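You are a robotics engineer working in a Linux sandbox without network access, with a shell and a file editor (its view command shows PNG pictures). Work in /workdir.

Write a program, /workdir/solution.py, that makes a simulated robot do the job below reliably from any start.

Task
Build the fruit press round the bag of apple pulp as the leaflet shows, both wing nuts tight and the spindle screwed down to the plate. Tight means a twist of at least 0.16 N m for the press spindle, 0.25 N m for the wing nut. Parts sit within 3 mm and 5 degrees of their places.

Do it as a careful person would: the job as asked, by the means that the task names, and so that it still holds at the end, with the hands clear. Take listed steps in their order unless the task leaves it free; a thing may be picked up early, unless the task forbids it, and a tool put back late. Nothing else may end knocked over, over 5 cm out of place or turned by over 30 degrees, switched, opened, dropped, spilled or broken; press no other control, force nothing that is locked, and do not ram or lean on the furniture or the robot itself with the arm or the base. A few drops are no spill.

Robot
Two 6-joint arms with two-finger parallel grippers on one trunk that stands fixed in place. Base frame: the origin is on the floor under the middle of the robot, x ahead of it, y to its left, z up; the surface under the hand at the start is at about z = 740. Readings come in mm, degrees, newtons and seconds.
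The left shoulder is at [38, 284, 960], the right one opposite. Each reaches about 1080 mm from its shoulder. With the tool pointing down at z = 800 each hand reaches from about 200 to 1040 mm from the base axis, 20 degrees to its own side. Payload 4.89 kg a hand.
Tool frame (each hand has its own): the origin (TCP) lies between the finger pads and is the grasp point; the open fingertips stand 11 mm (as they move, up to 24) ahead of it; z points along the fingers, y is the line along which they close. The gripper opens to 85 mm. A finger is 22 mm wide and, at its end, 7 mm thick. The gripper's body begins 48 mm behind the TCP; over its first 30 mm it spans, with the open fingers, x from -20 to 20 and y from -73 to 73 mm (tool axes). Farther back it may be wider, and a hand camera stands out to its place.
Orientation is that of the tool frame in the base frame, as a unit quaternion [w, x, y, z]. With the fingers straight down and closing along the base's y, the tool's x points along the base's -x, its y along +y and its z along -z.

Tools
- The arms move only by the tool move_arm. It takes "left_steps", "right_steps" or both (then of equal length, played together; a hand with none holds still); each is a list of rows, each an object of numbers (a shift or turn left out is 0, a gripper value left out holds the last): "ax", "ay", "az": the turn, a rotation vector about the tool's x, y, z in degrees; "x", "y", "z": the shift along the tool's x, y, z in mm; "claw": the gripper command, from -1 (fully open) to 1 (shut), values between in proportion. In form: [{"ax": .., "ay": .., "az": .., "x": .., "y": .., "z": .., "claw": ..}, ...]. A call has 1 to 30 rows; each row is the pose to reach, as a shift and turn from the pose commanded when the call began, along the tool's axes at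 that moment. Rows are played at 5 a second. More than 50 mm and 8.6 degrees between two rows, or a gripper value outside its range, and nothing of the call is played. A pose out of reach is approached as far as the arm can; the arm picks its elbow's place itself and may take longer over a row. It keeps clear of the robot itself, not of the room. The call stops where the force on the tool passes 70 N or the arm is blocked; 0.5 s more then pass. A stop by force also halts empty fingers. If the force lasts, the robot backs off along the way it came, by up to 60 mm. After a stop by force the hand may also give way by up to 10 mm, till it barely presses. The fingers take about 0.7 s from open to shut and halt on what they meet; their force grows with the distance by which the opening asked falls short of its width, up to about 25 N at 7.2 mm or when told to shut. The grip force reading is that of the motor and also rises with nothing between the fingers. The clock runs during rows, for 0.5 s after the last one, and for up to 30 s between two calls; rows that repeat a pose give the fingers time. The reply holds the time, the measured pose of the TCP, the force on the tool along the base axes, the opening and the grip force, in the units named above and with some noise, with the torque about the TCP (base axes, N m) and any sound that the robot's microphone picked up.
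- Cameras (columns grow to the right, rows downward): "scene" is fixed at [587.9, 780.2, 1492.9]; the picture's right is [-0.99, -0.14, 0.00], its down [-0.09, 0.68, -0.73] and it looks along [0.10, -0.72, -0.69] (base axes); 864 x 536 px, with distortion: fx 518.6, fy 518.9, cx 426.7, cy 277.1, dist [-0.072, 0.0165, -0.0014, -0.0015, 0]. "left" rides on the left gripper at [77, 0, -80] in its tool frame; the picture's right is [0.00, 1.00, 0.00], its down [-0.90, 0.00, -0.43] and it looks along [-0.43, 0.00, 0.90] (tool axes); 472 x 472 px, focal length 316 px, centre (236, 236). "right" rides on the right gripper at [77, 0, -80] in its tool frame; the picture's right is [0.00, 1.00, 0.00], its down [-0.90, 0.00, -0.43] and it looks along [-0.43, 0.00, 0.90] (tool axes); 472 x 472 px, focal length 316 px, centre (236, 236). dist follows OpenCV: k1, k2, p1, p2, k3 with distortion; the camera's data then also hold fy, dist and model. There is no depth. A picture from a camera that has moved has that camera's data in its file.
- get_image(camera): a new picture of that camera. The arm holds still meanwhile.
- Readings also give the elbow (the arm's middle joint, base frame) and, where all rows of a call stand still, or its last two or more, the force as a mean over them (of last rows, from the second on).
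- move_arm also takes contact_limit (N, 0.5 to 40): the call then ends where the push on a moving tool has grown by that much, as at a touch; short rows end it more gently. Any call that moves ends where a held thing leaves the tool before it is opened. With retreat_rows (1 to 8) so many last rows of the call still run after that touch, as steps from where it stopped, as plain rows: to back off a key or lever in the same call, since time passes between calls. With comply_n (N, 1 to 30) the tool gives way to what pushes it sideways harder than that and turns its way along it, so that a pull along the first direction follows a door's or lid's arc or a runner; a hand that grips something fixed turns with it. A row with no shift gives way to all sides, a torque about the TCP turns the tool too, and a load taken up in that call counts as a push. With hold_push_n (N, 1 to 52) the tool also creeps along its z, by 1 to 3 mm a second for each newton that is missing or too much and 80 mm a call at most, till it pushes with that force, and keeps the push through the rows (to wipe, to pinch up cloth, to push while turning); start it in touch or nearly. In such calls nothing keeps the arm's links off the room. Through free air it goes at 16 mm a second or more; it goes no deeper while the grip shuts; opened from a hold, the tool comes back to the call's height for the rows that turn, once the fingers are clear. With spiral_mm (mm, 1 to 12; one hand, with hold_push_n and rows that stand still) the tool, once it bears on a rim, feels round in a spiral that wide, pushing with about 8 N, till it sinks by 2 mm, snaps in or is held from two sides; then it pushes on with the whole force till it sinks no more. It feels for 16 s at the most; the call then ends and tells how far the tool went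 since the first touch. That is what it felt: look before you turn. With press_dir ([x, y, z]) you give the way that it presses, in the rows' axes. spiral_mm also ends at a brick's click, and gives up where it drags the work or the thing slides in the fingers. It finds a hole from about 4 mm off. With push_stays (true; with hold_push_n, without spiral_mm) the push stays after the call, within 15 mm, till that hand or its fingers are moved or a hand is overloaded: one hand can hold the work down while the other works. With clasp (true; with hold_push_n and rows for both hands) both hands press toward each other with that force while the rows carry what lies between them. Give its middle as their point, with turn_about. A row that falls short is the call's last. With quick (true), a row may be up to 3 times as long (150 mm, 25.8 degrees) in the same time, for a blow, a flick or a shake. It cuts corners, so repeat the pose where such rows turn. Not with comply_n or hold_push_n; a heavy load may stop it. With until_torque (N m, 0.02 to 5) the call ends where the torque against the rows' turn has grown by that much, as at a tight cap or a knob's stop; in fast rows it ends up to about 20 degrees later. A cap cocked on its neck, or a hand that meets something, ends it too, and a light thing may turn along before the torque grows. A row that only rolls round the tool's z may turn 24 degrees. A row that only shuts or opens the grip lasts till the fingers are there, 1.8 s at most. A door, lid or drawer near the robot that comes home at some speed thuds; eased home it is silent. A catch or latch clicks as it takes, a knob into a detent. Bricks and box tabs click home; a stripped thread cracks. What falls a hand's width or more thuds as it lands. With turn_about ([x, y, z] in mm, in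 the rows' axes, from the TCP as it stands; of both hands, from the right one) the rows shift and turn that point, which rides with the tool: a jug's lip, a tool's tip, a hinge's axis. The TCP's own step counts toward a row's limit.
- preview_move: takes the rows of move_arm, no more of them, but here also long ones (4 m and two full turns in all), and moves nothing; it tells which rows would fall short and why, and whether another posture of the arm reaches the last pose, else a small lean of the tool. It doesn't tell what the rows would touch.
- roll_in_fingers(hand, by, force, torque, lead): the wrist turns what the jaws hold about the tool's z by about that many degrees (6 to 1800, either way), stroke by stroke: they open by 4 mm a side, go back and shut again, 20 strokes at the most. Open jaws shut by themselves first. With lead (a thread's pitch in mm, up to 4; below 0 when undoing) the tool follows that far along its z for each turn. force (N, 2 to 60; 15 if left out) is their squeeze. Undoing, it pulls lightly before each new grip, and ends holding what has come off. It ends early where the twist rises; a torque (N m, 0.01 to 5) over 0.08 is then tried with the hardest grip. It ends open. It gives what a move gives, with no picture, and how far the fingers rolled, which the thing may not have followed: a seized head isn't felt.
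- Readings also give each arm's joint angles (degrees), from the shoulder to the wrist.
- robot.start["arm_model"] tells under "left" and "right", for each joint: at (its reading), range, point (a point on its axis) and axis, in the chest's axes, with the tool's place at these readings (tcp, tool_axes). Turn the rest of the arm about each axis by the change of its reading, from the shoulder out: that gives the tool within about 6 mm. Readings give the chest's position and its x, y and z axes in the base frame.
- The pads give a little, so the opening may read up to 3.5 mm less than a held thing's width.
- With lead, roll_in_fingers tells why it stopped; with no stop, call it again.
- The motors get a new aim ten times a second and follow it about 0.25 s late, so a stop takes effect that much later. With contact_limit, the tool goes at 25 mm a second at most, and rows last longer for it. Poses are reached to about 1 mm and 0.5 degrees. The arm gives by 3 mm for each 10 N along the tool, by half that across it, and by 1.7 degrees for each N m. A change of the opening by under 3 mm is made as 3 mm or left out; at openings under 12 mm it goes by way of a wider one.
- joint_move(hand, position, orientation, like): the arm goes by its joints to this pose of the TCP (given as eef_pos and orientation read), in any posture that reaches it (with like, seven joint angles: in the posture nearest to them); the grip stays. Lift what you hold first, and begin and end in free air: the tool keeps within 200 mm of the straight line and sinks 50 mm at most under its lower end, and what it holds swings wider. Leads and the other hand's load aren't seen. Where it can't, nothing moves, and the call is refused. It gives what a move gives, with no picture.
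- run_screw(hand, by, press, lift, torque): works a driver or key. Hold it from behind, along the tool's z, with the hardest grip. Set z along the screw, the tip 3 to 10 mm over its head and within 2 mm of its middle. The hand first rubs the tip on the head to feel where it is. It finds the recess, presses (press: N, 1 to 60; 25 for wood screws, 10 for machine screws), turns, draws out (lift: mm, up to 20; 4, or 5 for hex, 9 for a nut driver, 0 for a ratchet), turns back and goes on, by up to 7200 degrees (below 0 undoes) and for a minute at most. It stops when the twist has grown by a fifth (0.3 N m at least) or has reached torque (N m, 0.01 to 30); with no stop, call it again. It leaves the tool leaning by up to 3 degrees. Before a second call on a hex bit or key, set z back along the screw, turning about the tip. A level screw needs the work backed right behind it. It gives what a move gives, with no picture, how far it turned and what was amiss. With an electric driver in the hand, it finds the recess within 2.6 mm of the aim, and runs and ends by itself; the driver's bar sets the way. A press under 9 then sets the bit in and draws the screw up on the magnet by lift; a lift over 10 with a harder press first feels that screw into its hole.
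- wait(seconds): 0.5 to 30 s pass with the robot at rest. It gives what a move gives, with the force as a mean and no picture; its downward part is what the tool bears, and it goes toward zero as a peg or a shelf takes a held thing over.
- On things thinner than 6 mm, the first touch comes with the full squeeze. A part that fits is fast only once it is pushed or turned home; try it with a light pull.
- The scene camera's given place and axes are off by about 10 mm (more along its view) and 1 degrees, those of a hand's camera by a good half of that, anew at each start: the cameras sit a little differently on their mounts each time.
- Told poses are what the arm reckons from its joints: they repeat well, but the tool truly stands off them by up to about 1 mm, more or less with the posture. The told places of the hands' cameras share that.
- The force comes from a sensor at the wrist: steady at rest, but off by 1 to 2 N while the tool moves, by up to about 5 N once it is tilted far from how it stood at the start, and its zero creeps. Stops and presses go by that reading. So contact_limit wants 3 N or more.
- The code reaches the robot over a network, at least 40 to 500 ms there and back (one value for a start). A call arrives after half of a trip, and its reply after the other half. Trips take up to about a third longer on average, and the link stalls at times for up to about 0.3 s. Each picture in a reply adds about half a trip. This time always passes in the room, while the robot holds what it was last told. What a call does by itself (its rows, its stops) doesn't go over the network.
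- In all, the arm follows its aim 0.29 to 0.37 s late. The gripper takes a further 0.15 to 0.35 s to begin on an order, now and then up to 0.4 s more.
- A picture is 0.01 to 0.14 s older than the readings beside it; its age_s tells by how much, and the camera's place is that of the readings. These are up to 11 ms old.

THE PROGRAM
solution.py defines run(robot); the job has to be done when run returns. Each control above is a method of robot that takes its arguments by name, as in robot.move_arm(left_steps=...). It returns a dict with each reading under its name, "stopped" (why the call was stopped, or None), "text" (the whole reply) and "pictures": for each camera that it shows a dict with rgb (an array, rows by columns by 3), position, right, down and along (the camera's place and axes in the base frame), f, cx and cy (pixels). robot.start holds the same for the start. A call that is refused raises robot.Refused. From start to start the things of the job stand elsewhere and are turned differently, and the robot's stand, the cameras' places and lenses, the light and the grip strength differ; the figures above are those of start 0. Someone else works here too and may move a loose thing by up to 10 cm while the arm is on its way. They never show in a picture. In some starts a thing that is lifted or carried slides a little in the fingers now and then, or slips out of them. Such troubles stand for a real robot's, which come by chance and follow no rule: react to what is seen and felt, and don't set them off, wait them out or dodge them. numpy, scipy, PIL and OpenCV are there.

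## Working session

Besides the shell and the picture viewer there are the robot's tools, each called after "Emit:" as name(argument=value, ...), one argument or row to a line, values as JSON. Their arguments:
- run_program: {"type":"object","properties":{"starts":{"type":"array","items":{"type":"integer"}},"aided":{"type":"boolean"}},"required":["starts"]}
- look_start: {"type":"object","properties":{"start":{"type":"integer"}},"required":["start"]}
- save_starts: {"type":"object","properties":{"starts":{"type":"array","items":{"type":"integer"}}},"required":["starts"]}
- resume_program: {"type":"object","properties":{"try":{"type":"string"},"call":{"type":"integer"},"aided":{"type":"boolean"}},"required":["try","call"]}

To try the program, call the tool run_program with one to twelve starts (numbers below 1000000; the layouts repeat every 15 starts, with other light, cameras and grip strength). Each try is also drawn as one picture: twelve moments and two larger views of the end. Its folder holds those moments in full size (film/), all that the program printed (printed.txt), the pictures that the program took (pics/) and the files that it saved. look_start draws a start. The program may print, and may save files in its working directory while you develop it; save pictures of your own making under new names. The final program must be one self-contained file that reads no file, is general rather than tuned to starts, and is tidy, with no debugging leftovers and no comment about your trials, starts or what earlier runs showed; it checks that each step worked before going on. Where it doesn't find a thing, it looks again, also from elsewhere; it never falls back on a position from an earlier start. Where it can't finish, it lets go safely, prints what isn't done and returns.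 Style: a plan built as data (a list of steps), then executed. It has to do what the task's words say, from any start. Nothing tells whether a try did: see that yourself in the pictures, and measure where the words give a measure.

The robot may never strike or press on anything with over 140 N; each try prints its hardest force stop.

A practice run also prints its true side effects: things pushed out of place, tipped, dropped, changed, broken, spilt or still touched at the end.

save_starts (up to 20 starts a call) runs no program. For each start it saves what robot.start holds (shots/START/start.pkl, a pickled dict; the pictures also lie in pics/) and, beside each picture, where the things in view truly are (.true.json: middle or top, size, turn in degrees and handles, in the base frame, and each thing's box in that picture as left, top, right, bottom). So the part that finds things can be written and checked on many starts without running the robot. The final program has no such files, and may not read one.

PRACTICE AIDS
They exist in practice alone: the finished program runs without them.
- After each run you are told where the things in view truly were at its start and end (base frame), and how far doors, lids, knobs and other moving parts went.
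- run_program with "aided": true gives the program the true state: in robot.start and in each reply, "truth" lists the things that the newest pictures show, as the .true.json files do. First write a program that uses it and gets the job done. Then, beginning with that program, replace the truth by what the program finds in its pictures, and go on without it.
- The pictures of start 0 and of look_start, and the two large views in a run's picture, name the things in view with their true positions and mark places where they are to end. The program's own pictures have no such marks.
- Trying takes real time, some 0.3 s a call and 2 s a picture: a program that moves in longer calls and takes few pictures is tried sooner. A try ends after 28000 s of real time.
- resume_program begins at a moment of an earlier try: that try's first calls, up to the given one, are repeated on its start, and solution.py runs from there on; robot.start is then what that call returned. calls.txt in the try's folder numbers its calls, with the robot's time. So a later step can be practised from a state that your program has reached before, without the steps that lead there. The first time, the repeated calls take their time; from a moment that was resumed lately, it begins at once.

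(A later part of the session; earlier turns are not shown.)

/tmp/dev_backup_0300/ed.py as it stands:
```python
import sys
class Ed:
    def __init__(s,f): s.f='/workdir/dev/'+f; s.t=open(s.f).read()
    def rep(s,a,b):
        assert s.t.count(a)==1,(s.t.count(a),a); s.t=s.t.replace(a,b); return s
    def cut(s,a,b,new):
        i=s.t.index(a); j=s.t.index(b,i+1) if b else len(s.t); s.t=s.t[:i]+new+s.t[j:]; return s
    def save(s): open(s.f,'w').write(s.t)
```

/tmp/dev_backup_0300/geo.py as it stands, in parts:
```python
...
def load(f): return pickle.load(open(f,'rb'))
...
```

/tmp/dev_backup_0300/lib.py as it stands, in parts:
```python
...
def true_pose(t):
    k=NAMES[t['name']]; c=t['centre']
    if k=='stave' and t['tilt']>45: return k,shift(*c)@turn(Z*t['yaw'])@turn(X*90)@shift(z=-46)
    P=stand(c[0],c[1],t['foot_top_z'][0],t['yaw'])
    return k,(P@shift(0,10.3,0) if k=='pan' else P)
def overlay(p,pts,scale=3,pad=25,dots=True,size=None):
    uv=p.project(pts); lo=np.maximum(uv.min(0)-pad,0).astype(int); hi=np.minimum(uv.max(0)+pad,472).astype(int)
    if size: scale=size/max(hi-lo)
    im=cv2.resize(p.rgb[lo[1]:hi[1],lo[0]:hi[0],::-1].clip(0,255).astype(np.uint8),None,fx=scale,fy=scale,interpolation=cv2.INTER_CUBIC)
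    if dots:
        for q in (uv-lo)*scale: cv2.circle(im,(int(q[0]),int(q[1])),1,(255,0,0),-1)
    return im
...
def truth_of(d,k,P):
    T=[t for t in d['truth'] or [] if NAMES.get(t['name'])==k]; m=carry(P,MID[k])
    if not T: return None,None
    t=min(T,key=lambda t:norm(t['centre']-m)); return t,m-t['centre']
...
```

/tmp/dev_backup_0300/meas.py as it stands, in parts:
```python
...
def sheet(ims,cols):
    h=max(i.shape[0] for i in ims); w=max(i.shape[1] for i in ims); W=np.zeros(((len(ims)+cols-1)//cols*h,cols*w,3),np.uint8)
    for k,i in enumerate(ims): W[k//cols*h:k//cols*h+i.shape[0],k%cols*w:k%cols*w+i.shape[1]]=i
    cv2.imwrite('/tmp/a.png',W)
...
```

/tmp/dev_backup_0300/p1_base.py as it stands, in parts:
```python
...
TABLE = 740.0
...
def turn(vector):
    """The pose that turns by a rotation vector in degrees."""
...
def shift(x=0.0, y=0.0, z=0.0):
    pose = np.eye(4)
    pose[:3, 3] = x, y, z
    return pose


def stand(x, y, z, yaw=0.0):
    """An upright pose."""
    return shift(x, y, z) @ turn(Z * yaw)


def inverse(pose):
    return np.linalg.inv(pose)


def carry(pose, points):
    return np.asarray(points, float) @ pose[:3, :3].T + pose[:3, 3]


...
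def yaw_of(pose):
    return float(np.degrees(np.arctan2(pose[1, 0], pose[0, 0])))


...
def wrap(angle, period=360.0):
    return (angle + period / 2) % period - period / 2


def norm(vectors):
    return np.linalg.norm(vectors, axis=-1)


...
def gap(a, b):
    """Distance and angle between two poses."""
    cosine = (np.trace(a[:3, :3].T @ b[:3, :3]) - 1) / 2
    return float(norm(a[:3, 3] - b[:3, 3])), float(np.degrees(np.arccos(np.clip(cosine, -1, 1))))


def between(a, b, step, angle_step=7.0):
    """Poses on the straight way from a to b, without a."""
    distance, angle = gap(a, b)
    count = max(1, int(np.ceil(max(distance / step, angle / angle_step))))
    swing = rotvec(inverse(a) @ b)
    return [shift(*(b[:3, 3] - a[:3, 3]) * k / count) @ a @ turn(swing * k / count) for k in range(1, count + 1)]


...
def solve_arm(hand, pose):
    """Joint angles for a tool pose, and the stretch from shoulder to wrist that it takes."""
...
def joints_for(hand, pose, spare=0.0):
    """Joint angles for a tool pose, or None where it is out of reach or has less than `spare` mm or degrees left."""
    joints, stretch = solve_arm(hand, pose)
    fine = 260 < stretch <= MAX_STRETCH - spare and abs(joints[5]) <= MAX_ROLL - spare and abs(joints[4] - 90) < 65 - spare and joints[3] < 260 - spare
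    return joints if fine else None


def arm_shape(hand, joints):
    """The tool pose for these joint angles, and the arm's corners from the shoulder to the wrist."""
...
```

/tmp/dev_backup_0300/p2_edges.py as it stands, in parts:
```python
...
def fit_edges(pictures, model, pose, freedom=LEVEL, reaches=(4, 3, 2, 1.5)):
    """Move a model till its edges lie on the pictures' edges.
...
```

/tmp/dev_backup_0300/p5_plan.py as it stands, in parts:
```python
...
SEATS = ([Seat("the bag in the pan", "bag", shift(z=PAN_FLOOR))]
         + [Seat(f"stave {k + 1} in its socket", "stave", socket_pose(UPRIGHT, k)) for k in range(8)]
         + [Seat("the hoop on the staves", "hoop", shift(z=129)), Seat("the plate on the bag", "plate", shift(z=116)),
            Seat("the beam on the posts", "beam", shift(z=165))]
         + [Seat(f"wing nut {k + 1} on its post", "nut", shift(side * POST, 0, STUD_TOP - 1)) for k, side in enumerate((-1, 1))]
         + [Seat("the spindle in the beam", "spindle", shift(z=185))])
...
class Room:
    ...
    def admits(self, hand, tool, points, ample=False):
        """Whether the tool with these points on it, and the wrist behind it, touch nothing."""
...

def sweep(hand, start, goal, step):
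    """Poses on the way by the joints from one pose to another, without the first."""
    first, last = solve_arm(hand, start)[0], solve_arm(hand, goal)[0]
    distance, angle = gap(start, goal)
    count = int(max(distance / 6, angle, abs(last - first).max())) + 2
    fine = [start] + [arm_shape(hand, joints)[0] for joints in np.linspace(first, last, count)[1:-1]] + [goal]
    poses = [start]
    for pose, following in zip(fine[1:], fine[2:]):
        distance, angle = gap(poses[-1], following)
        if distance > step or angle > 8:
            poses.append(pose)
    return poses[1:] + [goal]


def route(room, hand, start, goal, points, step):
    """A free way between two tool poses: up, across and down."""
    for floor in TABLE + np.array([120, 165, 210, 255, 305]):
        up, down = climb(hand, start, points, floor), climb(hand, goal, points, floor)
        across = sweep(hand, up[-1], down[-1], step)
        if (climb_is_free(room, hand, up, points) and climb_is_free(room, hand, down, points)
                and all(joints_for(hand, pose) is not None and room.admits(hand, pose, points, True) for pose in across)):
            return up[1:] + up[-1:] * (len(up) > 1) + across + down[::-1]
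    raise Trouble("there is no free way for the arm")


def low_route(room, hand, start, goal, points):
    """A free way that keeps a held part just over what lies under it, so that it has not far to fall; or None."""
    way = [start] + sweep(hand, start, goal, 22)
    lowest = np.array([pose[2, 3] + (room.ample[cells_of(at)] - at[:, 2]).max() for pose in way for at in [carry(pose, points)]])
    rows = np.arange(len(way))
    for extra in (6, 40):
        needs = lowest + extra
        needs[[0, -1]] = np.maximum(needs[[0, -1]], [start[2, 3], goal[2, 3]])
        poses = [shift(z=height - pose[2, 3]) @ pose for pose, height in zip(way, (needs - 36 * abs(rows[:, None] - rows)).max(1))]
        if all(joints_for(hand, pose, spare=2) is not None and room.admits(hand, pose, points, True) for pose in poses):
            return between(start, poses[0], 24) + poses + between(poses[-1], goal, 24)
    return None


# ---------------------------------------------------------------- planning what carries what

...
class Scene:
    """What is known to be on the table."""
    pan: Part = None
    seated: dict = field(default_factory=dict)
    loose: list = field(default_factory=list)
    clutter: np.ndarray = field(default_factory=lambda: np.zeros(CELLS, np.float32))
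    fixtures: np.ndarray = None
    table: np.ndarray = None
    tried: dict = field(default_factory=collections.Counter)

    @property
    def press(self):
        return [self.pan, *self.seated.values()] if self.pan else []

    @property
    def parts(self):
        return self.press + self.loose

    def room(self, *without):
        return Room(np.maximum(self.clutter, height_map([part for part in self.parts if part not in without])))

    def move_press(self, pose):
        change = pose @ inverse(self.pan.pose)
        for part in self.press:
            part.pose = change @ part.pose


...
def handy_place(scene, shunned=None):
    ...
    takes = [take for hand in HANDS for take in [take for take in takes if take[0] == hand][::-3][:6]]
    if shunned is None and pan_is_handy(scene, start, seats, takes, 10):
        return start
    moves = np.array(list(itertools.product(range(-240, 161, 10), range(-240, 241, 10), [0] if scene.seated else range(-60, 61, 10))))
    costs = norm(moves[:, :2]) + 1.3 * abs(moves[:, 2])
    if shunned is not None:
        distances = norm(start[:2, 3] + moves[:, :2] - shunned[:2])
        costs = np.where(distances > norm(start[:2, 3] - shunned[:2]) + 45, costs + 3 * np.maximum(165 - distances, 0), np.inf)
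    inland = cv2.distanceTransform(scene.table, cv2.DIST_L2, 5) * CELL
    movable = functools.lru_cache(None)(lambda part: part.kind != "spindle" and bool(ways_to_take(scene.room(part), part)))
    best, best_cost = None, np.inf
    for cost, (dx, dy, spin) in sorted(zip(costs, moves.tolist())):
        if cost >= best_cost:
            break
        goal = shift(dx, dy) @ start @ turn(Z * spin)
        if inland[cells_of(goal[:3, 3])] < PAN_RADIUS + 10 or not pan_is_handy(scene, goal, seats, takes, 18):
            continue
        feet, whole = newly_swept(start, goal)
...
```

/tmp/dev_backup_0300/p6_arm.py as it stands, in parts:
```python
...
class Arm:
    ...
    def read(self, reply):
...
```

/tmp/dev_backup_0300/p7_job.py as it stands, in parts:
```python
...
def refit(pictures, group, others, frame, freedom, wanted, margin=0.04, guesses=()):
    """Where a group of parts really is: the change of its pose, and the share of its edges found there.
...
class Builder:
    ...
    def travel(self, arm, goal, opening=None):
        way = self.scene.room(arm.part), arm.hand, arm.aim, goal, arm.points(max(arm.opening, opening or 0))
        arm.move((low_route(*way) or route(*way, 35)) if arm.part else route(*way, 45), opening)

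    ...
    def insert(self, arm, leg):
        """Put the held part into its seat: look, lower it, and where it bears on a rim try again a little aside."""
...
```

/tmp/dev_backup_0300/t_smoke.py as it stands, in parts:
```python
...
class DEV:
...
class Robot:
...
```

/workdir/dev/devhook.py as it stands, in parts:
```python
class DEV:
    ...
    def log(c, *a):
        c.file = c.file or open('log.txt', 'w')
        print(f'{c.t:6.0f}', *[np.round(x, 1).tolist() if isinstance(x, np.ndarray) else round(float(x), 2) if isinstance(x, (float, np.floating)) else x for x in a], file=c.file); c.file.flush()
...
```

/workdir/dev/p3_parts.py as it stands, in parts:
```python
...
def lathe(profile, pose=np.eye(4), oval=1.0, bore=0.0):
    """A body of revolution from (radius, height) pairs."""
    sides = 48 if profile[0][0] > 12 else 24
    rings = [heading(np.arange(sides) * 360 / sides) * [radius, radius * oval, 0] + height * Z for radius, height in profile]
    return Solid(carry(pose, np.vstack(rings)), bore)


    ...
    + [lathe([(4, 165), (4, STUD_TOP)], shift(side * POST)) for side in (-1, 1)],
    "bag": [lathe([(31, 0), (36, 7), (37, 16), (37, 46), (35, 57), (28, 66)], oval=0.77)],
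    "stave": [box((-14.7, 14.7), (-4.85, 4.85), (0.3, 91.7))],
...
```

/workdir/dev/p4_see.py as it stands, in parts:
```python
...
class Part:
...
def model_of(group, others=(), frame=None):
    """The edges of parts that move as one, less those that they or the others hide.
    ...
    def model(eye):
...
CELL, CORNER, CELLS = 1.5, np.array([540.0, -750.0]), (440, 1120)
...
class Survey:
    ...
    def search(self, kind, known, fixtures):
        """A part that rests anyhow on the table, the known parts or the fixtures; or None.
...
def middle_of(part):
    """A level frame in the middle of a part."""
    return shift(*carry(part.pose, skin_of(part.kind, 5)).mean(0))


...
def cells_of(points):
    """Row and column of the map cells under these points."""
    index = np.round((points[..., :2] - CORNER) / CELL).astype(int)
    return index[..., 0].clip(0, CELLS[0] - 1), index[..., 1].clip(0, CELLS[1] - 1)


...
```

```bash
cd /workdir/dev && python - <<'E'
from ed import Ed
Ed('p3_parts.py').rep('lathe([(31, 0), (36, 7), (37, 16), (37, 46), (35, 57), (28, 66)], oval=0.77)','lathe([(27.5, 0), (34.5, 6.3), (37, 17.5), (37, 49), (35, 58.5), (25, 66)], oval=0.77)').save()
e=Ed('p5_plan.py')
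e.cut('def sweep(hand, start, goal, step):','def route(room','''def sweep(hand, start, goal):
    """Close-set poses on the way by the joints from one pose to another."""
    first, last = solve_arm(hand, start)[0], solve_arm(hand, goal)[0]
    distance, angle = gap(start, goal)
    count = int(max(distance / 4, angle, abs(last - first).max())) + 2
    return [start] + [arm_shape(hand, joints)[0] for joints in np.linspace(first, last, count)[1:-1]] + [goal]


def thinned(way, step):
    """As few of the poses of a way as keep its rows within a step; without the first."""
    poses = way[:1]
    for pose, following in zip(way[1:], way[2:]):
        distance, angle = gap(poses[-1], following)
        if distance > step or angle > 8:
            poses.append(pose)
    return poses[1:] + way[-1:]


''')
e.rep('across = sweep(hand, up[-1], down[-1], step)','across = thinned(sweep(hand, up[-1], down[-1]), step)')
e.cut('def low_route(','# ---------------------------------------------------------------- planning what','''def bent_ways(hand, start, goal):
    """The direct way between two poses, and ways that swing out to either side of it."""
    direct = sweep(hand, start, goal)
    aside = np.cross(Z, (goal - start)[:3, 3])
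    aside *= 260 / max(norm(aside), 260)
    for bend, peak in [(0, 0.5), *itertools.product((0.2, -0.2, 0.45, -0.45, 0.7, -0.7), (0.28, 0.5, 0.72))]:
        swings = bend * np.sin(np.interp(np.linspace(0, 1, len(direct)), (0, peak, 1), (0, np.pi / 2, 0)))
        yield [start] + thinned([shift(*swing * aside) @ pose for swing, pose in zip(swings, direct)], 22)


def low_route(room, hand, start, goal, points, inland):
    """A free way on which a held part would come to least harm if it fell: low, over bare table and off its edge; or None."""
    options = []
    for way in bent_ways(hand, start, goal):
        places, rows = np.array(way)[:, :3, 3], np.arange(len(way))
        lowest = places[:, 2] + [(room.ample[cells_of(at)] - at[:, 2]).max() for pose in way for at in [carry(pose, points)]]
        risks = 60 * (room.ample[cells_of(places)] > TABLE + 15) + 4 * np.maximum(70 - inland[cells_of(places)], 0)
        for extra in (6, 40):
            needs = lowest + extra
            needs[[0, -1]] = np.maximum(needs[[0, -1]], places[[0, -1], 2])
            heights = (needs - 36 * abs(rows[:, None] - rows)).max(1)
            options.append(((heights - TABLE + risks).sum(), way, heights))
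    for _, way, heights in sorted(options, key=lambda option: option[0]):
        poses = [shift(z=height - pose[2, 3]) @ pose for pose, height in zip(way, heights)]
        if all(joints_for(hand, pose, spare=2) is not None for pose in poses) and all(room.admits(hand, pose, points, True) for pose in poses):
            return between(start, poses[0], 24) + poses + between(poses[-1], goal, 24)
    return None


''')
e.rep('''    def room(self, *without):''','''    @property
    def inland(self):
        """For each cell, how far it lies from the table's edge."""
        return cv2.distanceTransform(self.table, cv2.DIST_L2, 5) * CELL

    def room(self, *without):''')
e.rep('    inland = cv2.distanceTransform(scene.table, cv2.DIST_L2, 5) * CELL\n    movable','    inland = scene.inland\n    movable')
e.save()
Ed('p7_job.py').rep('(low_route(*way) or route(*way, 35))','(low_route(*way, self.scene.inland) or route(*way, 35))').save()
Ed('exp.py').rep('low_route(*way) or','low_route(*way, self.scene.inland) or').save()
E
cat t_smoke.py; grep -n "sweep(" *.py
```

```text
"""Kinematic stand-in with perception stubbed out: runs the control logic; python t_smoke.py LAYOUT [drop probability]"""
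import sys; args=sys.argv[1:]; sys.argv=sys.argv[:1]; exec(open('/workdir/dev/t_plan.py').read().split("if __name__")[0])
import inspect, copy, traceback
rng=np.random.default_rng(int(args[2]) if len(args)>2 else 0); PDROP=float(args[1]) if len(args)>1 else 0
class DEV:
    t=0
    @staticmethod
    def log(*a):
        if a[0] in ('LEG','PULL'): print(f'{DEV.t:5.0f}',*[np.round(x,0) if isinstance(x,np.ndarray) else x for x in a])
    reply=look=survey=snap=staticmethod(lambda *a:None)
    @staticmethod
    def begin(r,b,plan): r.b=b; return plan
    @staticmethod
    def step(b,plan): pass
    @staticmethod
    def trouble(e): print('   ',' < '.join(f.name for f in traceback.extract_tb(e.__traceback__)[:0:-1]))
def frames(): return {f.function:f.frame.f_locals for f in inspect.stack(0)[::-1]}
RESTS={'nut':[lying(7.5,10,98),np.eye(4)],'spindle':[lying(8,48.5,87,6)],'stave':[lying(5,46),lying(5,46),lying(15,46,roll=90)],'bag':[lying(28.5,33),np.eye(4)]}
class Robot:
    class Refused(Exception): pass
    def __init__(s):
        s.P={'left':shift(519,212,1087)@pointing(),'right':shift(640,-332,1104)@pointing()}; s.o={h:85. for h in HANDS}; s.f=0; s.tw=0; s.turned=0; s.start=s.reply(); s.fallen=None
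    def reply(s,stopped=None):
        r={'stopped':stopped,'t':DEV.t}
        for h in HANDS:
            q=Rotation.from_matrix(s.P[h][:3,:3]).as_quat(); r.update({h+'_eef_pos':s.P[h][:3,3].tolist(),h+'_orientation':[q[3],*q[:3]],h+'_force':[0,0,s.f],h+'_wrist_torque':[0,0,s.tw],h+'_opening':s.o[h]})
        return r
    def wait(s,seconds): DEV.t+=seconds+.3; return s.reply()
    def get_image(s,camera): DEV.t+=.5; return {'pictures':{camera:None}}
    def move_arm(s,left_steps=None,right_steps=None,**o):
        h='left' if left_steps else 'right'; rows=left_steps or right_steps; F=frames(); P0=last=s.P[h]; assert 1<=len(rows)<=30; arm=s.b.arms[h]; stop=None
        for r in rows:
            assert all(isinstance(v,(float,int)) for v in r.values()),r
            P=P0@shift(*[r.get(k,0) for k in 'xyz'])@turn([r.get(k,0) for k in ('ax','ay','az')]); d,a=gap(last,P)
            if d>50 or a>(24 if set(r)<={'az','z'} else 8.6): raise s.Refused(f'row too long {d} {a}')
            if joints_for(h,P,-5) is None: print('   UNREACHABLE',P[:3,3],solve_arm(h,P),list(F)[-5:])
            last=P
            if 'claw' in r:
                w=(1-r['claw'])*42.5
                if w<1: w=F['close_on']['grasp'].width if 'close_on' in F else F['screw']['grasp'].width
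                s.o[h]=w; s.tw=0
        DEV.t+=.2*len(rows)+.8; s.P[h]=last; s.f=-5 if 'caught' in F else 0
        if 'until_torque' in o and F['screw']['left']<.01: stop='torque'
        if 'tighten' in F: s.tw+=.15
        if arm.part and 'travel' in F and arm.part.kind in RESTS and rng.random()<PDROP and s.o[h]>0:
            s.o[h]=0; sc=s.b.scene; p=arm.part; room=sc.room(p); src=p.pose[:2,3]
            for _ in range(500):
                u=rng.uniform(0,1); xy=src*(1-u)+last[:2,3]*u+rng.normal(0,35,2); pose=stand(*xy,TABLE,rng.uniform(0,360))@RESTS[p.kind][rng.integers(len(RESTS[p.kind]))]; pts=carry(pose,skin_of(p.kind,5))
                if room.heights[cells_of(pts)].max()==0 and sc.table[cells_of(pts)].all(): break
            s.fallen=p,pose; print('DROP',p.kind,xy.round(),round(lean_of(pose)))
        return s.reply(stop)
def survey(self):
    if self.scene.pan is None: self.scene=scene_of(int(args[0]))
    for hand in HANDS:
        arm=self.use(hand)
        for pose in survey_poses(hand,0):
            self.travel(arm,pose)
            if arm.opening<84: arm.grip(85)
    if R.fallen: R.fallen[0].pose=R.fallen[1]; R.fallen=None
    self.scene.loose=[Part(p.kind,p.pose) for p in self.scene.loose]; self.just_looked=True
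Builder.survey=survey; PLAN[0].action=survey; Arm.picture=lambda s:None; Builder.look_in_hand=lambda *a:None
import lib; lib.DEV=DEV; lib.refit=lambda *a,**k:(np.eye(4),1.0)
R=Robot(); t=time.time(); run(R); print('robot time',round(DEV.t),'cpu',round(time.time()-t))
p5_plan.py:182:def sweep(hand, start, goal):
p5_plan.py:204:        across = thinned(sweep(hand, up[-1], down[-1]), step)
p5_plan.py:213:    direct = sweep(hand, start, goal)
```

```bash
cd /workdir/dev && cat > /tmp/r1.py <<'E'
import sys
src=open('/workdir/dev/t_smoke.py').read().replace("R=Robot(); t=time.time()","""
_lr=lib.low_route; _bw=lib.bent_ways; ST={}
def lr(room,hand,start,goal,points,inland):
    t=time.time(); out=_lr(room,hand,start,goal,points,inland); dt=time.time()-t
    lib.bent_ways=lambda *a: itertools.islice(_bw(*a),1); old=_lr(room,hand,start,goal,points,inland); lib.bent_ways=_bw
    k=R.b.arms[hand].part.kind
    def m(o):
        if o is None: return [np.nan]*3
        z=np.array([carry(p,points)[:,2].min()-TABLE for p in o]); return [len(z),z.mean(),z.max()]
    ST.setdefault(k,[]).append(m(old)+m(out)+[dt]); return out
lib.low_route=lr; DEV.log=staticmethod(lambda *a:None)
R=Robot(); t=time.time()""")+"""
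for k,v in ST.items(): print(k,len(v),np.nanmean(v,0).round(1),np.isnan(v).any(0)[[0,3]])
"""
exec(src)
E
export OMP_NUM_THREADS=1; (python /tmp/r1.py 2 > /tmp/o2.txt 2>&1 &  python /tmp/r1.py 13 > /tmp/o13.txt 2>&1; wait); cat /tmp/o2.txt /tmp/o13.txt
```

```text
<string>:76: RuntimeWarning: Mean of empty slice
The press is built.
The press is built.
robot time 1122 cpu 28
bag 1 [ nan  nan  nan 25.  61.5 92.   0.2] [ True False]
stave 10 [ 21.8  87.1 136.1  22.1  72.4 143.2   0.1] [False False]
hoop 1 [ 26.  100.3 209.   25.   90.8 163.    0.2] [False False]
plate 1 [  nan   nan   nan  20.  102.9 165.    0.2] [ True False]
beam 1 [ 31.   94.9 209.   30.   79.3 209.    0.2] [False False]
nut 2 [ 21.5  99.2 209.   21.5  86.5 209.    0.1] [False False]
spindle 1 [  nan   nan   nan  40.   77.6 207.    0.3] [ True False]
<string>:76: RuntimeWarning: Mean of empty slice
The press is built.
The press is built.
robot time 1126 cpu 48
stave 10 [ 17.1 114.5 171.8  18.9  87.1 150.6   0.1] [ True False]
bag 1 [  nan   nan   nan  22.   99.  172.3   0.1] [ True False]
hoop 1 [ 20.  147.2 209.   22.  109.1 167.6   0.1] [False False]
plate 1 [ 22.   99.5 209.   22.   99.5 209.    0.2] [False False]
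beam 1 [ 28.  140.2 209.   28.  107.5 209.    0.2] [False False]
nut 3 [ 23.   95.1 153.7  23.7  77.3 146.    0.2] [False False]
spindle 1 [ 26.   91.7 207.   26.   91.7 207.    0.3] [False False]
```

```bash
cd /workdir/dev && export OMP_NUM_THREADS=1; seq 0 14 | xargs -P2 -I{} sh -c 'python /tmp/r1.py {} > /tmp/o{}.txt 2>&1'; for i in $(seq 0 14); do echo "== $i $(grep -c built /tmp/o$i.txt) $(grep robot /tmp/o$i.txt)"; grep -E "True\]|Trouble|UNREACH|Error" /tmp/o$i.txt; grep -E "^(bag|plate|hoop)" /tmp/o$i.txt | awk '{printf "%s %s %s | ", $1, $(NF-4), $(NF-3)}'; echo; done
```

```text
== 0 2 robot time 1064 cpu 39
bag 70.1 92. | hoop 98.6 209. | plate 95. 165. | 
== 1 2 robot time 1086 cpu 39
bag 92. 0.3] | hoop 96.2 209. | plate 105. 165. | 
== 2 2 robot time 1122 cpu 34
bag 92. 0.2] | hoop 90.8 163. | plate 165. 0.1] | 
== 3 2 robot time 1077 cpu 41
bag 60.7 108.6 | hoop 91.8 209. | plate 105.8 209. | 
== 4 2 robot time 1106 cpu 46
bag 163.2 0.2] | hoop 128.3 209. | plate 95.2 209. | 
== 5 2 robot time 1104 cpu 40
bag 170.7 0.2] | hoop 209. 0.3] | plate 105. 209. | 
== 6 2 robot time 1049 cpu 32
bag 54. 92. | hoop 88.1 209. | plate 110.7 165. | 
== 7 2 robot time 1155 cpu 69
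bag 165. 0.2] | hoop 145. 209. | plate 85.5 165. | 
== 8 2 robot time 1107 cpu 48
bag 86.6 111.7 | hoop 126. 209. | plate 96.1 165. | 
== 9 2 robot time 1127 cpu 42
bag 66.3 92. | hoop 120.6 163. | plate 100.3 165. | 
== 10 2 robot time 1138 cpu 44
bag 158.8 0.2] | hoop 85.6 196.1 | plate 136.3 165. | 
== 11 2 robot time 1065 cpu 29
bag 139.3 0.2] | hoop 202.9 0.2] | plate 102. 165. | 
== 12 2 robot time 1072 cpu 39
bag 67. 92. | hoop 90.4 185. | plate 98.3 208.6 | 
== 13 2 robot time 1126 cpu 44
bag 172.3 0.2] | hoop 109.1 167.6 | plate 99.5 209. | 
== 14 2 robot time 1096 cpu 33
bag 115.1 200. | hoop 110.6 209. | plate 97.5 208.8 | 
```

```bash
cd /workdir && cat > dev/ends.py <<'E'
"""offsets of the seated parts from their places, by the truth in the last aided looks: ends.py RUN..."""
import sys; sys.path.insert(0,'/workdir/dev'); from lib import *
for run in sys.argv[1:]:
  for d in sorted(glob.glob(f'/workdir/runs/{run}_*')):
    fs=sorted(glob.glob(d+'/looks/*final.pkl'))
    if not fs: continue
    T=pickle.load(open(fs[-1],'rb'))['truth']
    if not T: continue
    pan=[true_pose(t)[1] for t in T if t['name']=='press pan'][0]; out=[]
    for t in T:
        k=NAMES.get(t['name'])
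        if k in (None,'pan'): continue
        c=carry(inverse(pan),t['centre']); s=min((s for s in SEATS if s.kind==k),key=lambda s:norm(s.pose[:2,3]-c[:2]))
        out.append(f"{k[:2]} {norm(s.pose[:2,3]-c[:2]):.1f}"+(f"/{min(t['tilt'],180-t['tilt'])}" if t['tilt']%180 else '')+(f" y{wrap(t['yaw']-yaw_of(pan@s.pose),180):.0f}" if k in('bag','beam') else ''))
    print(d[-11:],' '.join(out))
E
python dev/ends.py 024 026 027
```

```text
/024_start0 st 0.6 st 0.3 st 0.6 st 0.5 st 0.8 st 1.1 st 0.3 st 0.7 ba 0.6 y-1 ho 0.8 pl 0.8 be 0.5 y0 nu 1.0 nu 0.9 sp 0.5
024_start18 st 0.8 st 0.4 st 0.7 st 0.4 st 0.4 st 0.8 st 0.2 st 0.8 ba 0.6 y1 ho 0.9 pl 0.5 be 0.9 y0 nu 0.4 nu 1.2 sp 0.9
/024_start2 st 0.7 st 0.6 st 0.4 st 0.9 st 0.8 st 0.3 st 0.6 st 0.4 ba 0.9 y-1 ho 0.5 pl 1.7 be 0.9 y-1 nu 0.9 nu 1.1 sp 0.9
024_start22 st 0.8 st 1.1 st 0.9 st 1.0 st 0.9 st 1.0 st 1.2 st 0.6 ba 0.3 y1 ho 1.9 pl 2.9 be 1.9 y0 nu 0.0 nu 2.1 sp 1.9
/024_start5 st 0.6 st 0.2 st 1.0 st 1.4 st 1.1 st 0.5 st 0.3 st 1.3 ba 0.8 y0 ho 1.0 pl 0.8 be 1.7 y0 nu 0.5 nu 1.2 sp 1.7
/024_start9 st 0.1 st 0.5 st 0.3 st 0.5 st 0.6 st 1.6 st 1.2 st 0.5 ba 1.0 y1 ho 1.9 pl 1.7 be 0.8 y0 nu 1.0 nu 0.9 sp 0.8
026_start13 st 0.3 st 0.2 st 0.3 st 0.7 st 0.9 st 1.2 st 0.7 st 0.3 ba 0.7 y1 ho 0.3 pl 0.3 be 1.1 y0 nu 0.9 nu 1.0 sp 1.1
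026_start14 st 1.0 st 0.5 st 0.3 st 0.6 st 0.2 st 0.7 st 0.7 st 1.0 ba 0.8 y-1 ho 0.3 pl 1.1 be 0.3 y-1 nu 1.0 nu 0.7 sp 0.3
026_start16 st 0.8 st 0.6 st 0.6 st 0.4 st 0.4 st 0.4 st 0.3 st 0.8 ba 0.7 y0 ho 0.7 pl 0.7 be 0.7 y0 nu 0.8 nu 0.5 sp 0.7
026_start17 st 0.7 st 0.6 st 0.2 st 0.5 st 0.6 st 1.2 st 0.7 st 0.0 ba 0.8 y0 ho 1.1 pl 1.1 be 0.8 y0 nu 0.4 nu 0.9 sp 0.8
026_start19 st 0.6 st 0.7 st 0.6 st 0.8 st 0.7 st 0.6 st 0.5 st 0.9 ba 0.8 y0 ho 0.5 pl 0.5 be 0.8 y1 nu 1.7 nu 0.1 sp 0.8
026_start20 st 0.8 st 0.2 st 0.5 st 1.6 st 1.1 st 1.3 st 0.3 st 0.9 ba 0.8 y1 ho 1.0 pl 0.8 be 0.8 y-1 nu 0.6 nu 0.7 sp 0.8
026_start23 st 0.2 st 0.9 st 0.7 st 0.6 st 0.2 st 0.3 st 0.3 st 0.7 ba 0.7 y0 ho 0.9 pl 0.9 be 0.9 y0 nu 0.5 nu 1.2 sp 0.9
026_start24 st 1.0 st 1.2 st 0.3 st 0.6 st 0.7 st 1.1 st 0.7 ba 1.3 y0 ho 1.3 pl 1.9 be 1.4 y0 nu 0.8 nu 0.8 sp 1.4
026_start25 st 0.5 st 0.6 st 0.4 st 0.4 st 0.3 st 0.5 st 0.6 st 0.7 ba 2.8 y0 ho 0.6 pl 1.4 be 0.6 y0 nu 0.1 nu 0.7 sp 0.6
026_start26 st 0.4 st 0.7 st 0.5 st 0.9 st 0.7 st 0.6 st 1.1 st 0.8 ba 1.2 y-1 ho 0.9 pl 1.2 be 0.8 y0 nu 0.4 nu 1.3 sp 0.8
026_start27 st 0.3 st 0.3 st 0.5 st 0.5 st 0.3 st 0.3 st 0.9 st 0.9 ba 1.1 y2 ho 0.5 pl 1.8 be 1.1 y0 nu 0.7 nu 0.6 sp 1.1
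027_start30 st 0.6 st 0.8 st 1.4 st 0.5 st 1.5 st 0.7 st 0.9 st 0.7 ba 1.8 y0 ho 0.8 pl 1.6 be 0.5 y1 nu 0.9 nu 1.7 sp 0.5
027_start31 st 0.6 st 0.7 st 0.7 st 1.2 st 1.1 st 0.6 st 1.1 st 0.5 ba 2.1 y-2 ho 0.7 pl 0.9 be 1.8 y0 nu 0.8 nu 1.2 sp 1.8
027_start33 st 0.9 st 1.1 st 0.7 st 0.7 st 1.2 st 1.5 st 0.2 st 0.6 ba 0.9 y0 ho 1.8 pl 0.9 be 0.9 y0 nu 1.1 nu 0.8 sp 0.9
027_start34 st 0.5 st 0.7 st 0.8 st 0.3 st 0.8 st 0.7 st 0.5 st 0.3 ba 1.6 y0 ho 0.8 pl 0.5 be 0.5 y0 nu 0.9 nu 0.1 sp 0.5
027_start39 st 0.6 st 0.5 st 0.7 st 1.3 st 0.9 st 0.2 st 0.3 st 1.1 ba 0.7 y0 ho 0.7 pl 1.9 be 0.9 y0 nu 0.8 nu 0.3 sp 0.9
```

```bash
cd /workdir && cat > /tmp/h1.py <<'E'
import sys; sys.path.insert(0,'/workdir/dev'); from lib import *
run,kind=sys.argv[1:3]; last=None
for f in sorted(glob.glob(f'/workdir/runs/{run}/looks/*.pkl')):
    if 'survey' in f: continue
    T=pickle.load(open(f,'rb'))['truth']; pan=[true_pose(t)[1] for t in T if t['name']=='press pan']; b=[t for t in T if NAMES.get(t['name'])==kind]
    if pan and b:
        c=carry(inverse(pan[0]),b[0]['centre']).round(1); key=(c.tolist(),b[0]['tilt'])
        if key!=last and norm(c[:2])<20: print(os.path.basename(f),c,b[0]['centre'],b[0]['tilt'],pan[0][:2,3])
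        last=key
E
python /tmp/h1.py 026_start25 bag; grep -E "accept|TROUB" runs/026_start25/log.txt | head -5;  python /tmp/h1.py 027_start31 bag;  grep -E "accept|TROUB" runs/027_start31/log.txt | head -5; python /tmp/h1.py 024_start22 plate; grep -A14 "STEP put the plate" runs/024_start22/log.txt | cut -c1-150;  python /tmp/h1.py 027_start35 hoop
```

```text
057_press.pkl [  1.2  -1.2 124. ] [827.0, 195.0, 864.0] 1 [826.32 193.48]
058_press.pkl [  1.9   0.7 107. ] [825.0, 195.0, 847.0] 1 [826.32 193.48]
059_part.pkl [ 1.9  0.7 83. ] [825.0, 195.0, 823.0] 0 [826.32 193.48]
135_part.pkl [ 2.2  1.7 83. ] [824.0, 195.0, 823.0] 0 [826.32 193.48]
144_part.pkl [ 1.9  0.7 83. ] [825.0, 195.0, 823.0] 0 [826.32 193.48]
147_part.pkl [ 2.2  1.7 83. ] [824.0, 195.0, 823.0] 0 [826.32 193.48]
   198 TROUBLE the bag is not where it should be | look_at < take < carry_out < fit
   345    accept? [-1.2, 1.7] [0.2] 0.0 0.15
   381    accept? [-0.9, -0.6] [0.2] 0.38 0.1
   413    accept? [-0.8, 0.2] [0.2] 0.86 0.07
   456    accept? [-1.0, 0.4] [0.6] 0.91 0.07
032_press.pkl [ -2.5   0.8 122. ] [777.0, 70.0, 862.0] 0 [777.33  67.35]
033_press.pkl [ -1.6   0.4 106. ] [777.0, 69.0, 846.0] 0 [777.33  67.35]
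034_part.pkl [-2.1 -0.5 83. ] [776.0, 69.0, 823.0] 0 [777.33  67.35]
   225    accept? [-1.2, 1.4] [0.3] 0.0 0.38
   247 TROUBLE the stave was let go for practice | _dropping < insert < carry_out < fit
   389    accept? [-0.7, -1.0] [0.2] 0.19 0.37
   422    accept? [-0.4, 0.0] [-0.0] 0.71 0.56
   440 TROUBLE the stave was let go for practice | _dropping < insert < carry_out < fit
074_hand.pkl [ -1.5   2.  183. ] [808.0, 114.0, 923.0] 0 [809.78 115.74]
075_hand.pkl [ -2.5   2.1 172. ] [808.0, 113.0, 912.0] 1 [809.78 115.74]
076_part.pkl [ -2.6   1.1 138. ] [809.0, 113.0, 878.0] 0 [809.78 115.74]
113_part.pkl [ -1.6   1.  138. ] [809.0, 113.0, 878.0] 0 [809.78 114.74]
119_part.pkl [ -2.6   1.1 138. ] [809.0, 113.0, 878.0] 0 [809.78 115.74]
   567 STEP put the plate on the bag call 283 cpu 80
   567 LEG plate right tilt 24 w 30 [1026.4, -266.4, 740.0] -> the plate on the bag
   577    #73 part plate share 0.76 d [0.2, 0.8, 0.6] a [-0.0, -0.1, -1.2] ERR [0.6, -0.6, 0.1] tilt 0.1/0
   583    gripped 29.6 of 30 at [-0.4, 0.6, -0.5] F [-1.3, 0.1, 0.2]
   591    #74 hand plate share 0.81 d [-0.2, -0.0, 0.3] a [-0.2, 1.8, -0.3] ERR [0.9, 0.7, 0.0] tilt 1.7/0
   591    #74 press pan share 0.62 d [1.4, -0.4, 1.7] a [0.0, 0.0, -0.0] ERR [-0.5, -1.9, 0.4] y0 tilt 0.0/0
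   594    #75 hand plate share 0.84 d [-0.0, 0.0, 0.0] a [-0.1, -0.0, -0.3] ERR [1.7, 0.6, 0.9] tilt 0.3/1
   594    #75 press pan share 0.64 d [-0.0, -0.1, 0.0] a [0.0, 0.0, -0.0] ERR [-0.5, -2.0, 0.5] y0 tilt 0.0/0
   600    lowered [0.6, -0.2, 0.0] True F [-0.4, -0.1, 0.3]
   603    #76 part plate share 0.79 d [1.2, 0.0, -0.2] a [0.0, 0.0, 1.1] ERR [1.5, 0.8, -0.2] tilt 0.0/0
   603    accept? [1.2, 0.0] [-0.2] 0.0 0
   603 STEP put the beam on the posts call 301 cpu 81
   603 LEG beam left tilt 24 w 36 [679.6, -328.5, 740.0] -> the beam on the posts
   614    #77 press pan share 0.70 d [-0.1, 1.0, -0.8] a [0.0, 0.0, 0.5] ERR [-0.6, -1.0, -0.3] y1 tilt 0.0/0
   618    #78 part beam share 0.95 d [-0.6, 0.5, 0.1] a [0.1, 0.0, 0.1] ERR [-0.1, -0.0, 0.1] y-0 tilt 0.1/0
093_hand.pkl [ -0.5  -0.3 170. ] [785.0, 61.0, 910.0] 0 [785.29  60.54]
094_hand.pkl [  0.5  -1.3 156. ] [784.0, 60.0, 896.0] 0 [785.29  60.54]
095_part.pkl [  0.5  -0.3 137. ] [785.0, 60.0, 877.0] 0 [785.29  60.54]
188_part.pkl [  1.5  -0.4 137. ] [784.0, 61.0, 877.0] 0 [784.29  62.54]
191_part.pkl [  0.5  -0.3 137. ] [784.0, 62.0, 877.0] 0 [784.29  62.54]
195_part.pkl [  1.5  -0.4 137. ] [785.0, 61.0, 877.0] 0 [785.29  62.54]
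```

```bash
cd /workdir && cat > /tmp/h2.py <<'E'
import sys; sys.path.insert(0,'/workdir/dev'); from lib import *
rows=[]
for d in sorted(glob.glob('/workdir/runs/02[467]_*')):
    L=[l for l in open(d+'/log.txt') if re.search(r'#\d+ part bag',l)] if (re:=__import__('re')) else []
    out=[]
    for l in L:
        n=int(re.search(r'#(\d+)',l).group(1)); f=f'{d}/looks/{n:03d}_part.pkl'
        if not os.path.exists(f): continue
        D=load(f); parts=[Part(*q) for q in D['parts']]; g=parts[D['group'][0]]; t,_=truth_of(D,'bag',g.pose)
        if t is None or t['tilt']>5 or D['share']<.4: continue
        seat=t['centre'][2]>800; R=turn(Z*t['yaw'])[:3,:3]
        ch,sh=refit([D['pic']],[g],parts,middle_of(g),(2,2,.5,0,0,3) if seat else (4,4,.7,.3,.3,6),.6)
        e0=(carry(D['change']@g.pose,33*Z)-t['centre'])@R; e1=(carry(ch@g.pose,33*Z)-t['centre'])@R
        if seat:
            tp=[true_pose(t)[1] for t in D['truth'] if t['name']=='press pan'][0]; ep=(parts[0].pose-tp)[:3,3]@R; e0-=ep; e1-=ep
        rows.append([seat,*e0[:2],D['share'],*e1[:2],sh]); out.append(f"{'seat' if seat else 'take'} {e0[:2].round(1)} {D['share']:.2f} -> {e1[:2].round(1)} {sh:.2f}")
    if out: print(d[-11:],' | '.join(out[-2:]))
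r=np.array(rows)
for s in (0,1): print(s,np.sqrt((r[r[:,0]==s][:,1:]**2).mean(0)))
E
python /tmp/h2.py
```

```text
/024_start0 take [-0.1  0.6] 0.80 -> [-0.1  0.6] 0.76 | seat [-0.1 -0.1] 0.57 -> [-0.2 -0.3] 0.78
024_start13 take [ 0.7 -0.1] 0.77 -> [ 0.7 -0.1] 0.83 | seat [-0.8  0.5] 0.72 -> [-0.9  0.3] 0.81
024_start16 take [-0.2  0. ] 0.63 -> [-0.1  0.1] 0.65 | seat [-0.   0.5] 0.54 -> [-0.1  0.2] 0.60
024_start18 take [-0.   0.9] 0.71 -> [-0.1  1.1] 0.79 | seat [-0.5  1.4] 0.65 -> [-0.5  0.4] 0.68
024_start19 take [0.  0.6] 0.81 -> [0.  0.7] 0.83 | seat [-0.5  0.7] 0.62 -> [-0.5  0.7] 0.72
/024_start2 take [-1.7 -1.2] 0.79 -> [-1.7 -1.2] 0.73 | seat [-1.1 -1.2] 0.72 -> [-0.5 -0.7] 0.67
024_start21 take [ 0.3 -0.5] 0.72 -> [ 0.3 -0.3] 0.76 | seat [-0.3  0.4] 0.64 -> [-0.4  0.5] 0.73
024_start22 take [ 0.8 -0.1] 0.79 -> [ 0.8 -0.1] 0.70 | seat [ 0.1 -0. ] 0.55 -> [-0.1 -0. ] 0.68
024_start23 take [0.1 0.4] 0.73 -> [0.1 0.4] 0.73 | seat [-0.6 -0.4] 0.65 -> [-0.7 -0.5] 0.75
024_start27 take [-1.1 -0.7] 0.81 -> [-1.1 -0.7] 0.75 | seat [ 0.9 -0.6] 0.62 -> [ 1.1 -0.4] 0.72
/024_start5 take [0.1 1.1] 0.76 -> [0.1 1.1] 0.77 | seat [0.7 0.7] 0.72 -> [0.6 0.6] 0.81
026_start13 take [ 0.8 -0.2] 0.77 -> [ 0.7 -0.2] 0.81 | seat [-0.6  0.2] 0.74 -> [-0.7  0. ] 0.83
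026_start14 take [-0.5  1. ] 0.78 -> [-0.6  0.8] 0.68 | seat [-0.2  0.9] 0.68 -> [-0.3  0.8] 0.69
026_start16 take [-0.3 -0.3] 0.65 -> [-0.3 -0.3] 0.70 | seat [ 0.2 -0.4] 0.52 -> [ 0.4 -0.4] 0.61
026_start17 take [0.4 0.5] 0.82 -> [0.4 0.5] 0.77 | seat [-0.3 -0.1] 0.57 -> [0.4 0.2] 0.68
026_start19 take [-0.1  0.6] 0.76 -> [-0.1  0.8] 0.80 | seat [-0.1  0.7] 0.58 -> [-0.1  0.7] 0.69
026_start20 take [0.2 1.5] 0.60 -> [-0.6  1.9] 0.62 | seat [-0.4  0. ] 0.54 -> [-0.8  0. ] 0.72
026_start21 take [ 0.3 -0.5] 0.66 -> [ 0.3 -0.5] 0.77 | seat [-0.2  0.9] 0.61 -> [-0.3  1. ] 0.74
026_start23 take [0.  0.1] 0.73 -> [0.1 0.1] 0.69 | seat [-0.1  0.5] 0.54 -> [-0.1  0.3] 0.77
026_start25 take [-0.6  0.8] 0.62 -> [-0.8  0.8] 0.61 | seat [ 0.1 -0.1] 0.50 -> [0.3 0. ] 0.58
026_start26 take [0.8 0.3] 0.86 -> [0.8 0.3] 0.83 | seat [0.4 0.1] 0.52 -> [0.2 0.2] 0.74
026_start27 take [-1.3 -0.3] 0.77 -> [-1.3 -0.5] 0.72 | seat [ 0.1 -0.2] 0.66 -> [0.3 0.1] 0.69
027_start28 take [ 0.6 -0.7] 0.77 -> [ 0.6 -0.9] 0.81 | seat [ 0.  -0.8] 0.62 -> [-0.1  0.4] 0.72
027_start29 take [-0.2 -0.4] 0.73 -> [-0.  -0.5] 0.74
027_start30 take [0.2 0.3] 0.79 -> [0.2 0.3] 0.77
027_start31 take [-1.5  1.2] 0.64 -> [-1.5  0.5] 0.62 | seat [-0.2  0. ] 0.56 -> [ 0.  -0.1] 0.67
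027_start32 take [-1.1 -0.6] 0.66 -> [-1.3 -1. ] 0.63
027_start33 take [-0.8 -0.1] 0.84 -> [-0.7 -0.1] 0.75 | seat [0.2 0.4] 0.59 -> [0.4 0.8] 0.69
027_start34 take [-0.1  0.6] 0.70 -> [-0.1  0.6] 0.67
027_start35 take [0.4 0.3] 0.80 -> [ 0.6 -0.1] 0.67 | seat [ 0.3 -0.6] 0.69 -> [ 0.3 -0.6] 0.78
027_start36 take [-0.1  0.3] 0.74 -> [-0.1  0.2] 0.80
027_start37 take [0.8 0.7] 0.78 -> [0.9 0.6] 0.72
027_start38 take [-0.3  0.3] 0.62 -> [-0.2  0.2] 0.70 | seat [ 0.1 -0.7] 0.54 -> [ 0.2 -0.5] 0.64
027_start39 take [ 0.4 -1.4] 0.83 -> [ 0.4 -1.3] 0.77 | seat [0.8 0.1] 0.71 -> [0.7 0.2] 0.70
0 [0.68 0.67 0.75 0.71 0.67 0.74]
1 [0.46 0.59 0.62 0.49 0.46 0.71]
```

```bash
cd /workdir && cat > /tmp/h3.py <<'E'
import sys,re; sys.path.insert(0,'/workdir/dev'); from lib import *
rows=[]; ims=[]
for d in sorted(glob.glob('/workdir/runs/02[467]_*')):
    L=open(d+'/log.txt').read().split('\n')
    idx=[i for i,l in enumerate(L) if re.search(r'#\d+ part bag',l) and 'accept?' in L[i+1]]
    if not idx: continue
    i=idx[0]; ns=[int(re.search(r'#(\d+)',l).group(1)) for l in L[i-8:i] if re.search(r'#\d+ press pan',l)][-2:]; out=[]; r=[]
    acc=np.array(eval(re.search(r'accept\? (\[.*?\])',L[i+1]).group(1)))
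    for n in ns:
        f=f'{d}/looks/{n:03d}_press.pkl'
        if not os.path.exists(f): break
        D=load(f); parts=[Part(*q) for q in D['parts']]; g=[p for p in parts if p.kind=='bag'][0]; t,_=truth_of(D,'bag',g.pose); R=turn(Z*t['yaw'])[:3,:3]
        tool=D['tool']; frame = stand(*carry(tool, 14 * Z), yaw_of(tool @ turn(Z * 90)) - 90); model=model_of([g],(),frame)
        P,sh=fit_edges([D['pic']],model,frame,(1.5,.3,.7,0,0,1.5),(7,5,3,2,1.5)); ch=P@inverse(frame)
        tp=[true_pose(t)[1] for t in D['truth'] if t['name']=='press pan'][0]; ep=(D['change']@parts[0].pose-tp)[:3,3]@R
        e0=(carry(g.pose,33*Z)-t['centre'])@R-ep; e1=(carry(ch@g.pose,33*Z)-t['centre'])@R-ep
        out.append(f"{e0[:2].round(1)} -> {e1[:2].round(1)} dz {(e1-e0)[2]:.1f} {sh:.2f}"); r+=[*e0[:2],*e1[:2]]
        if len(ims)<4 and n==ns[-1] and len(rows)%5==0: ims.append(overlay(D['pic'],carry(P,model(carry(inverse(P),D['pic'].eye)).points),size=400))
    if len(r)==8: rows.append(r); print(d[-11:],' | '.join(out),'acc',(np.r_[acc,0]@R)[:2].round(1))
print(np.sqrt((np.array(rows)**2).mean(0))); sheet(ims,4)
E
python /tmp/h3.py
```

```text
/024_start0 [ 0.3 -0. ] -> [-0.2  0. ] dz -1.1 0.57 | [ 0.1 -0.2] -> [-0.4  0. ] dz -0.8 0.60 acc [-0.5  1.2]
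024_start13 [-0.5  0.2] -> [-0.1  0.3] dz -0.8 0.59 | [-0.8  0.4] -> [-0.7  0.6] dz -0.7 0.62 acc [-0.2 -0.3]
024_start16 [ 1.2 -0.1] -> [ 0.6 -0.2] dz 0.1 0.72 | [0.8 0.2] -> [ 0.2 -0. ] dz -0.1 0.74 acc [-0.6  0.5]
024_start18 [-0.7 -0.2] -> [-1.  -0.1] dz -0.5 0.60 | [-0.1  0. ] -> [-0.4  0.2] dz -0.5 0.63 acc [0.  1.3]
024_start19 [0.1 1. ] -> [0.2 0.8] dz -0.7 0.69 | [-0.3  0.8] -> [-0.2  0.8] dz -1.1 0.64 acc [-0.9  0. ]
/024_start2 [ 0.2 -0.4] -> [ 0.7 -0.3] dz -1.2 0.53 | [-0.9 -0.6] -> [-0.  -0.2] dz -1.4 0.55 acc [-0.8 -0.7]
024_start21 [-0.1  1. ] -> [-0.5  1.1] dz -0.5 0.66 | [-0.7  0.2] -> [-1.   0.4] dz -0.4 0.69 acc [0.4 0.3]
024_start22 [-0.4 -0.5] -> [-0.9 -0.4] dz -0.3 0.64 | [-0.6  0.1] -> [-1.1  0.1] dz -0.5 0.64 acc [-0.1  0.2]
024_start23 [ 0.5 -1. ] -> [ 0.3 -0.9] dz -0.3 0.66 | [-0.5 -1.1] -> [-0.5 -1.1] dz -0.4 0.61 acc [-0.7  0.3]
024_start27 [-0.2 -0.2] -> [ 1.3 -0.2] dz -1.3 0.66 | [-0.8  0. ] -> [0.7 0.2] dz -1.1 0.63 acc [1.2 0.5]
/024_start5 [ 0.1 -0.3] -> [ 0.5 -0. ] dz -0.8 0.65 | [-0.1  0.6] -> [0.1 0.6] dz -1.3 0.63 acc [-0.1  0.1]Traceback (most recent call last):
  File "/tmp/h3.py", line 12, in <module>
    D=load(f); parts=[Part(*q) for q in D['parts']]; g=[p for p in parts if p.kind=='bag'][0]; t,_=truth_of(D,'bag',g.pose); R=turn(Z*t['yaw'])[:3,:3]
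                                                                                                                                      ~^^^^^^^
TypeError: 'NoneType' object is not subscriptable
```

```bash
cd /workdir && sed -i "s/t,_=truth_of(D,'bag',g.pose); R=/t,_=truth_of(D,'bag',g.pose)\n        if t is None or t['centre'][2]<830: break\n        R=/; s/runs\/02\[467\]_/runs\/02[67]_/" /tmp/h3.py && python /tmp/h3.py
```

```text
026_start13 [-1.1 -0.1] -> [-1.3  0.1] dz -1.0 0.64 | [-0.6 -0.6] -> [-0.8 -0.6] dz -1.2 0.62 acc [-0.  -0.5]
026_start14 [-1.1  0.2] -> [-0.3  0.6] dz -0.6 0.52 | [-0.7  0.2] -> [0.3 0.6] dz -0.9 0.68 acc [ 1.5 -0.1]
026_start16 [1.  0.5] -> [0.5 0.2] dz -0.3 0.68 | [0.8 0.7] -> [0.4 0.4] dz -0.4 0.68 acc [-0.3 -0.9]
026_start17 [0.2 0.4] -> [-0.3  0.5] dz -0.0 0.32 | [ 0.7 -0.1] -> [0.3 0.1] dz -0.2 0.33 acc [-1.  -0.5]
026_start19 [0.5 1. ] -> [0.7 0.8] dz -1.1 0.62 | [0.1 0.1] -> [0.4 0.1] dz -1.2 0.65 acc [ 0.3 -0. ]
026_start20 [-0.6 -1.1] -> [-1.1 -1. ] dz -0.5 0.67 | [-0.  -0.9] -> [-0.5 -0.5] dz -0.3 0.62 acc [0.4 0.7]
026_start21 [-0.3  1. ] -> [-0.6  1.1] dz -0.7 0.64 | [-0.7  0.9] -> [-0.8  1. ] dz -0.4 0.62 acc [ 0.3 -0.2]
026_start23 [0.6 0.5] -> [0.5 0.4] dz -1.0 0.64 | [0.  0.2] -> [0.2 0.1] dz -0.7 0.67 acc [-0.3  0.3]
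026_start25 [-1.7 -0.7] -> [ 0.4 -0.3] dz -0.7 0.55 | [-1.6 -0.8] -> [ 0.  -0.4] dz -0.9 0.62 acc [2.  0.5]
026_start26 [0.2 0.3] -> [-0.   0.2] dz -0.6 0.60 | [1.  0.1] -> [0.7 0. ] dz -0.7 0.56 acc [-0.8  0. ]
026_start27 [-1.8  0.5] -> [-0.3  0.6] dz -1.0 0.68 | [-1.2  0.5] -> [0.2 0.6] dz -0.9 0.63 acc [1.2 0.3]
027_start28 [0.9 0.5] -> [0.8 0.6] dz 0.1 0.64 | [0.4 0.8] -> [0.3 0.8] dz 0.1 0.66 acc [-0.3 -1.5]
027_start31 [-1.6 -0.1] -> [ 0.3 -0. ] dz -0.2 0.46 | [-1.4 -0.4] -> [ 0.7 -0.3] dz -0.3 0.50 acc [1.8 0.6]
027_start33 [-0.4  0.4] -> [-0.5  0.5] dz -0.9 0.63 | [0.7 0.5] -> [0.4 0.5] dz -0.7 0.61 acc [-0.6 -0. ]
027_start34 [-1.3  0.7] -> [-0.5  0.3] dz -0.4 0.79 | [-1.9  1. ] -> [-0.9  0.6] dz 0.1 0.74 acc [ 0.6 -0. ]
027_start35 [0.5 0.2] -> [-0.   0.1] dz -0.6 0.62 | [ 0.9 -0.4] -> [ 0.3 -0.5] dz -1.1 0.59 acc [-0.2 -0.3]
027_start38 [ 0.5 -1.5] -> [ 0.2 -1.2] dz -0.8 0.59 | [ 0.6 -1. ] -> [ 0.1 -0.7] dz -1.0 0.61 acc [-0.4  0. ]
027_start39 [0.2 0.9] -> [0.5 0.4] dz -1.1 0.61 | [0.3 0.9] -> [0.7 0.6] dz -1.0 0.59 acc [ 0.4 -0.5]
[0.96 0.7  0.57 0.6  0.9  0.64 0.51 0.53]
```

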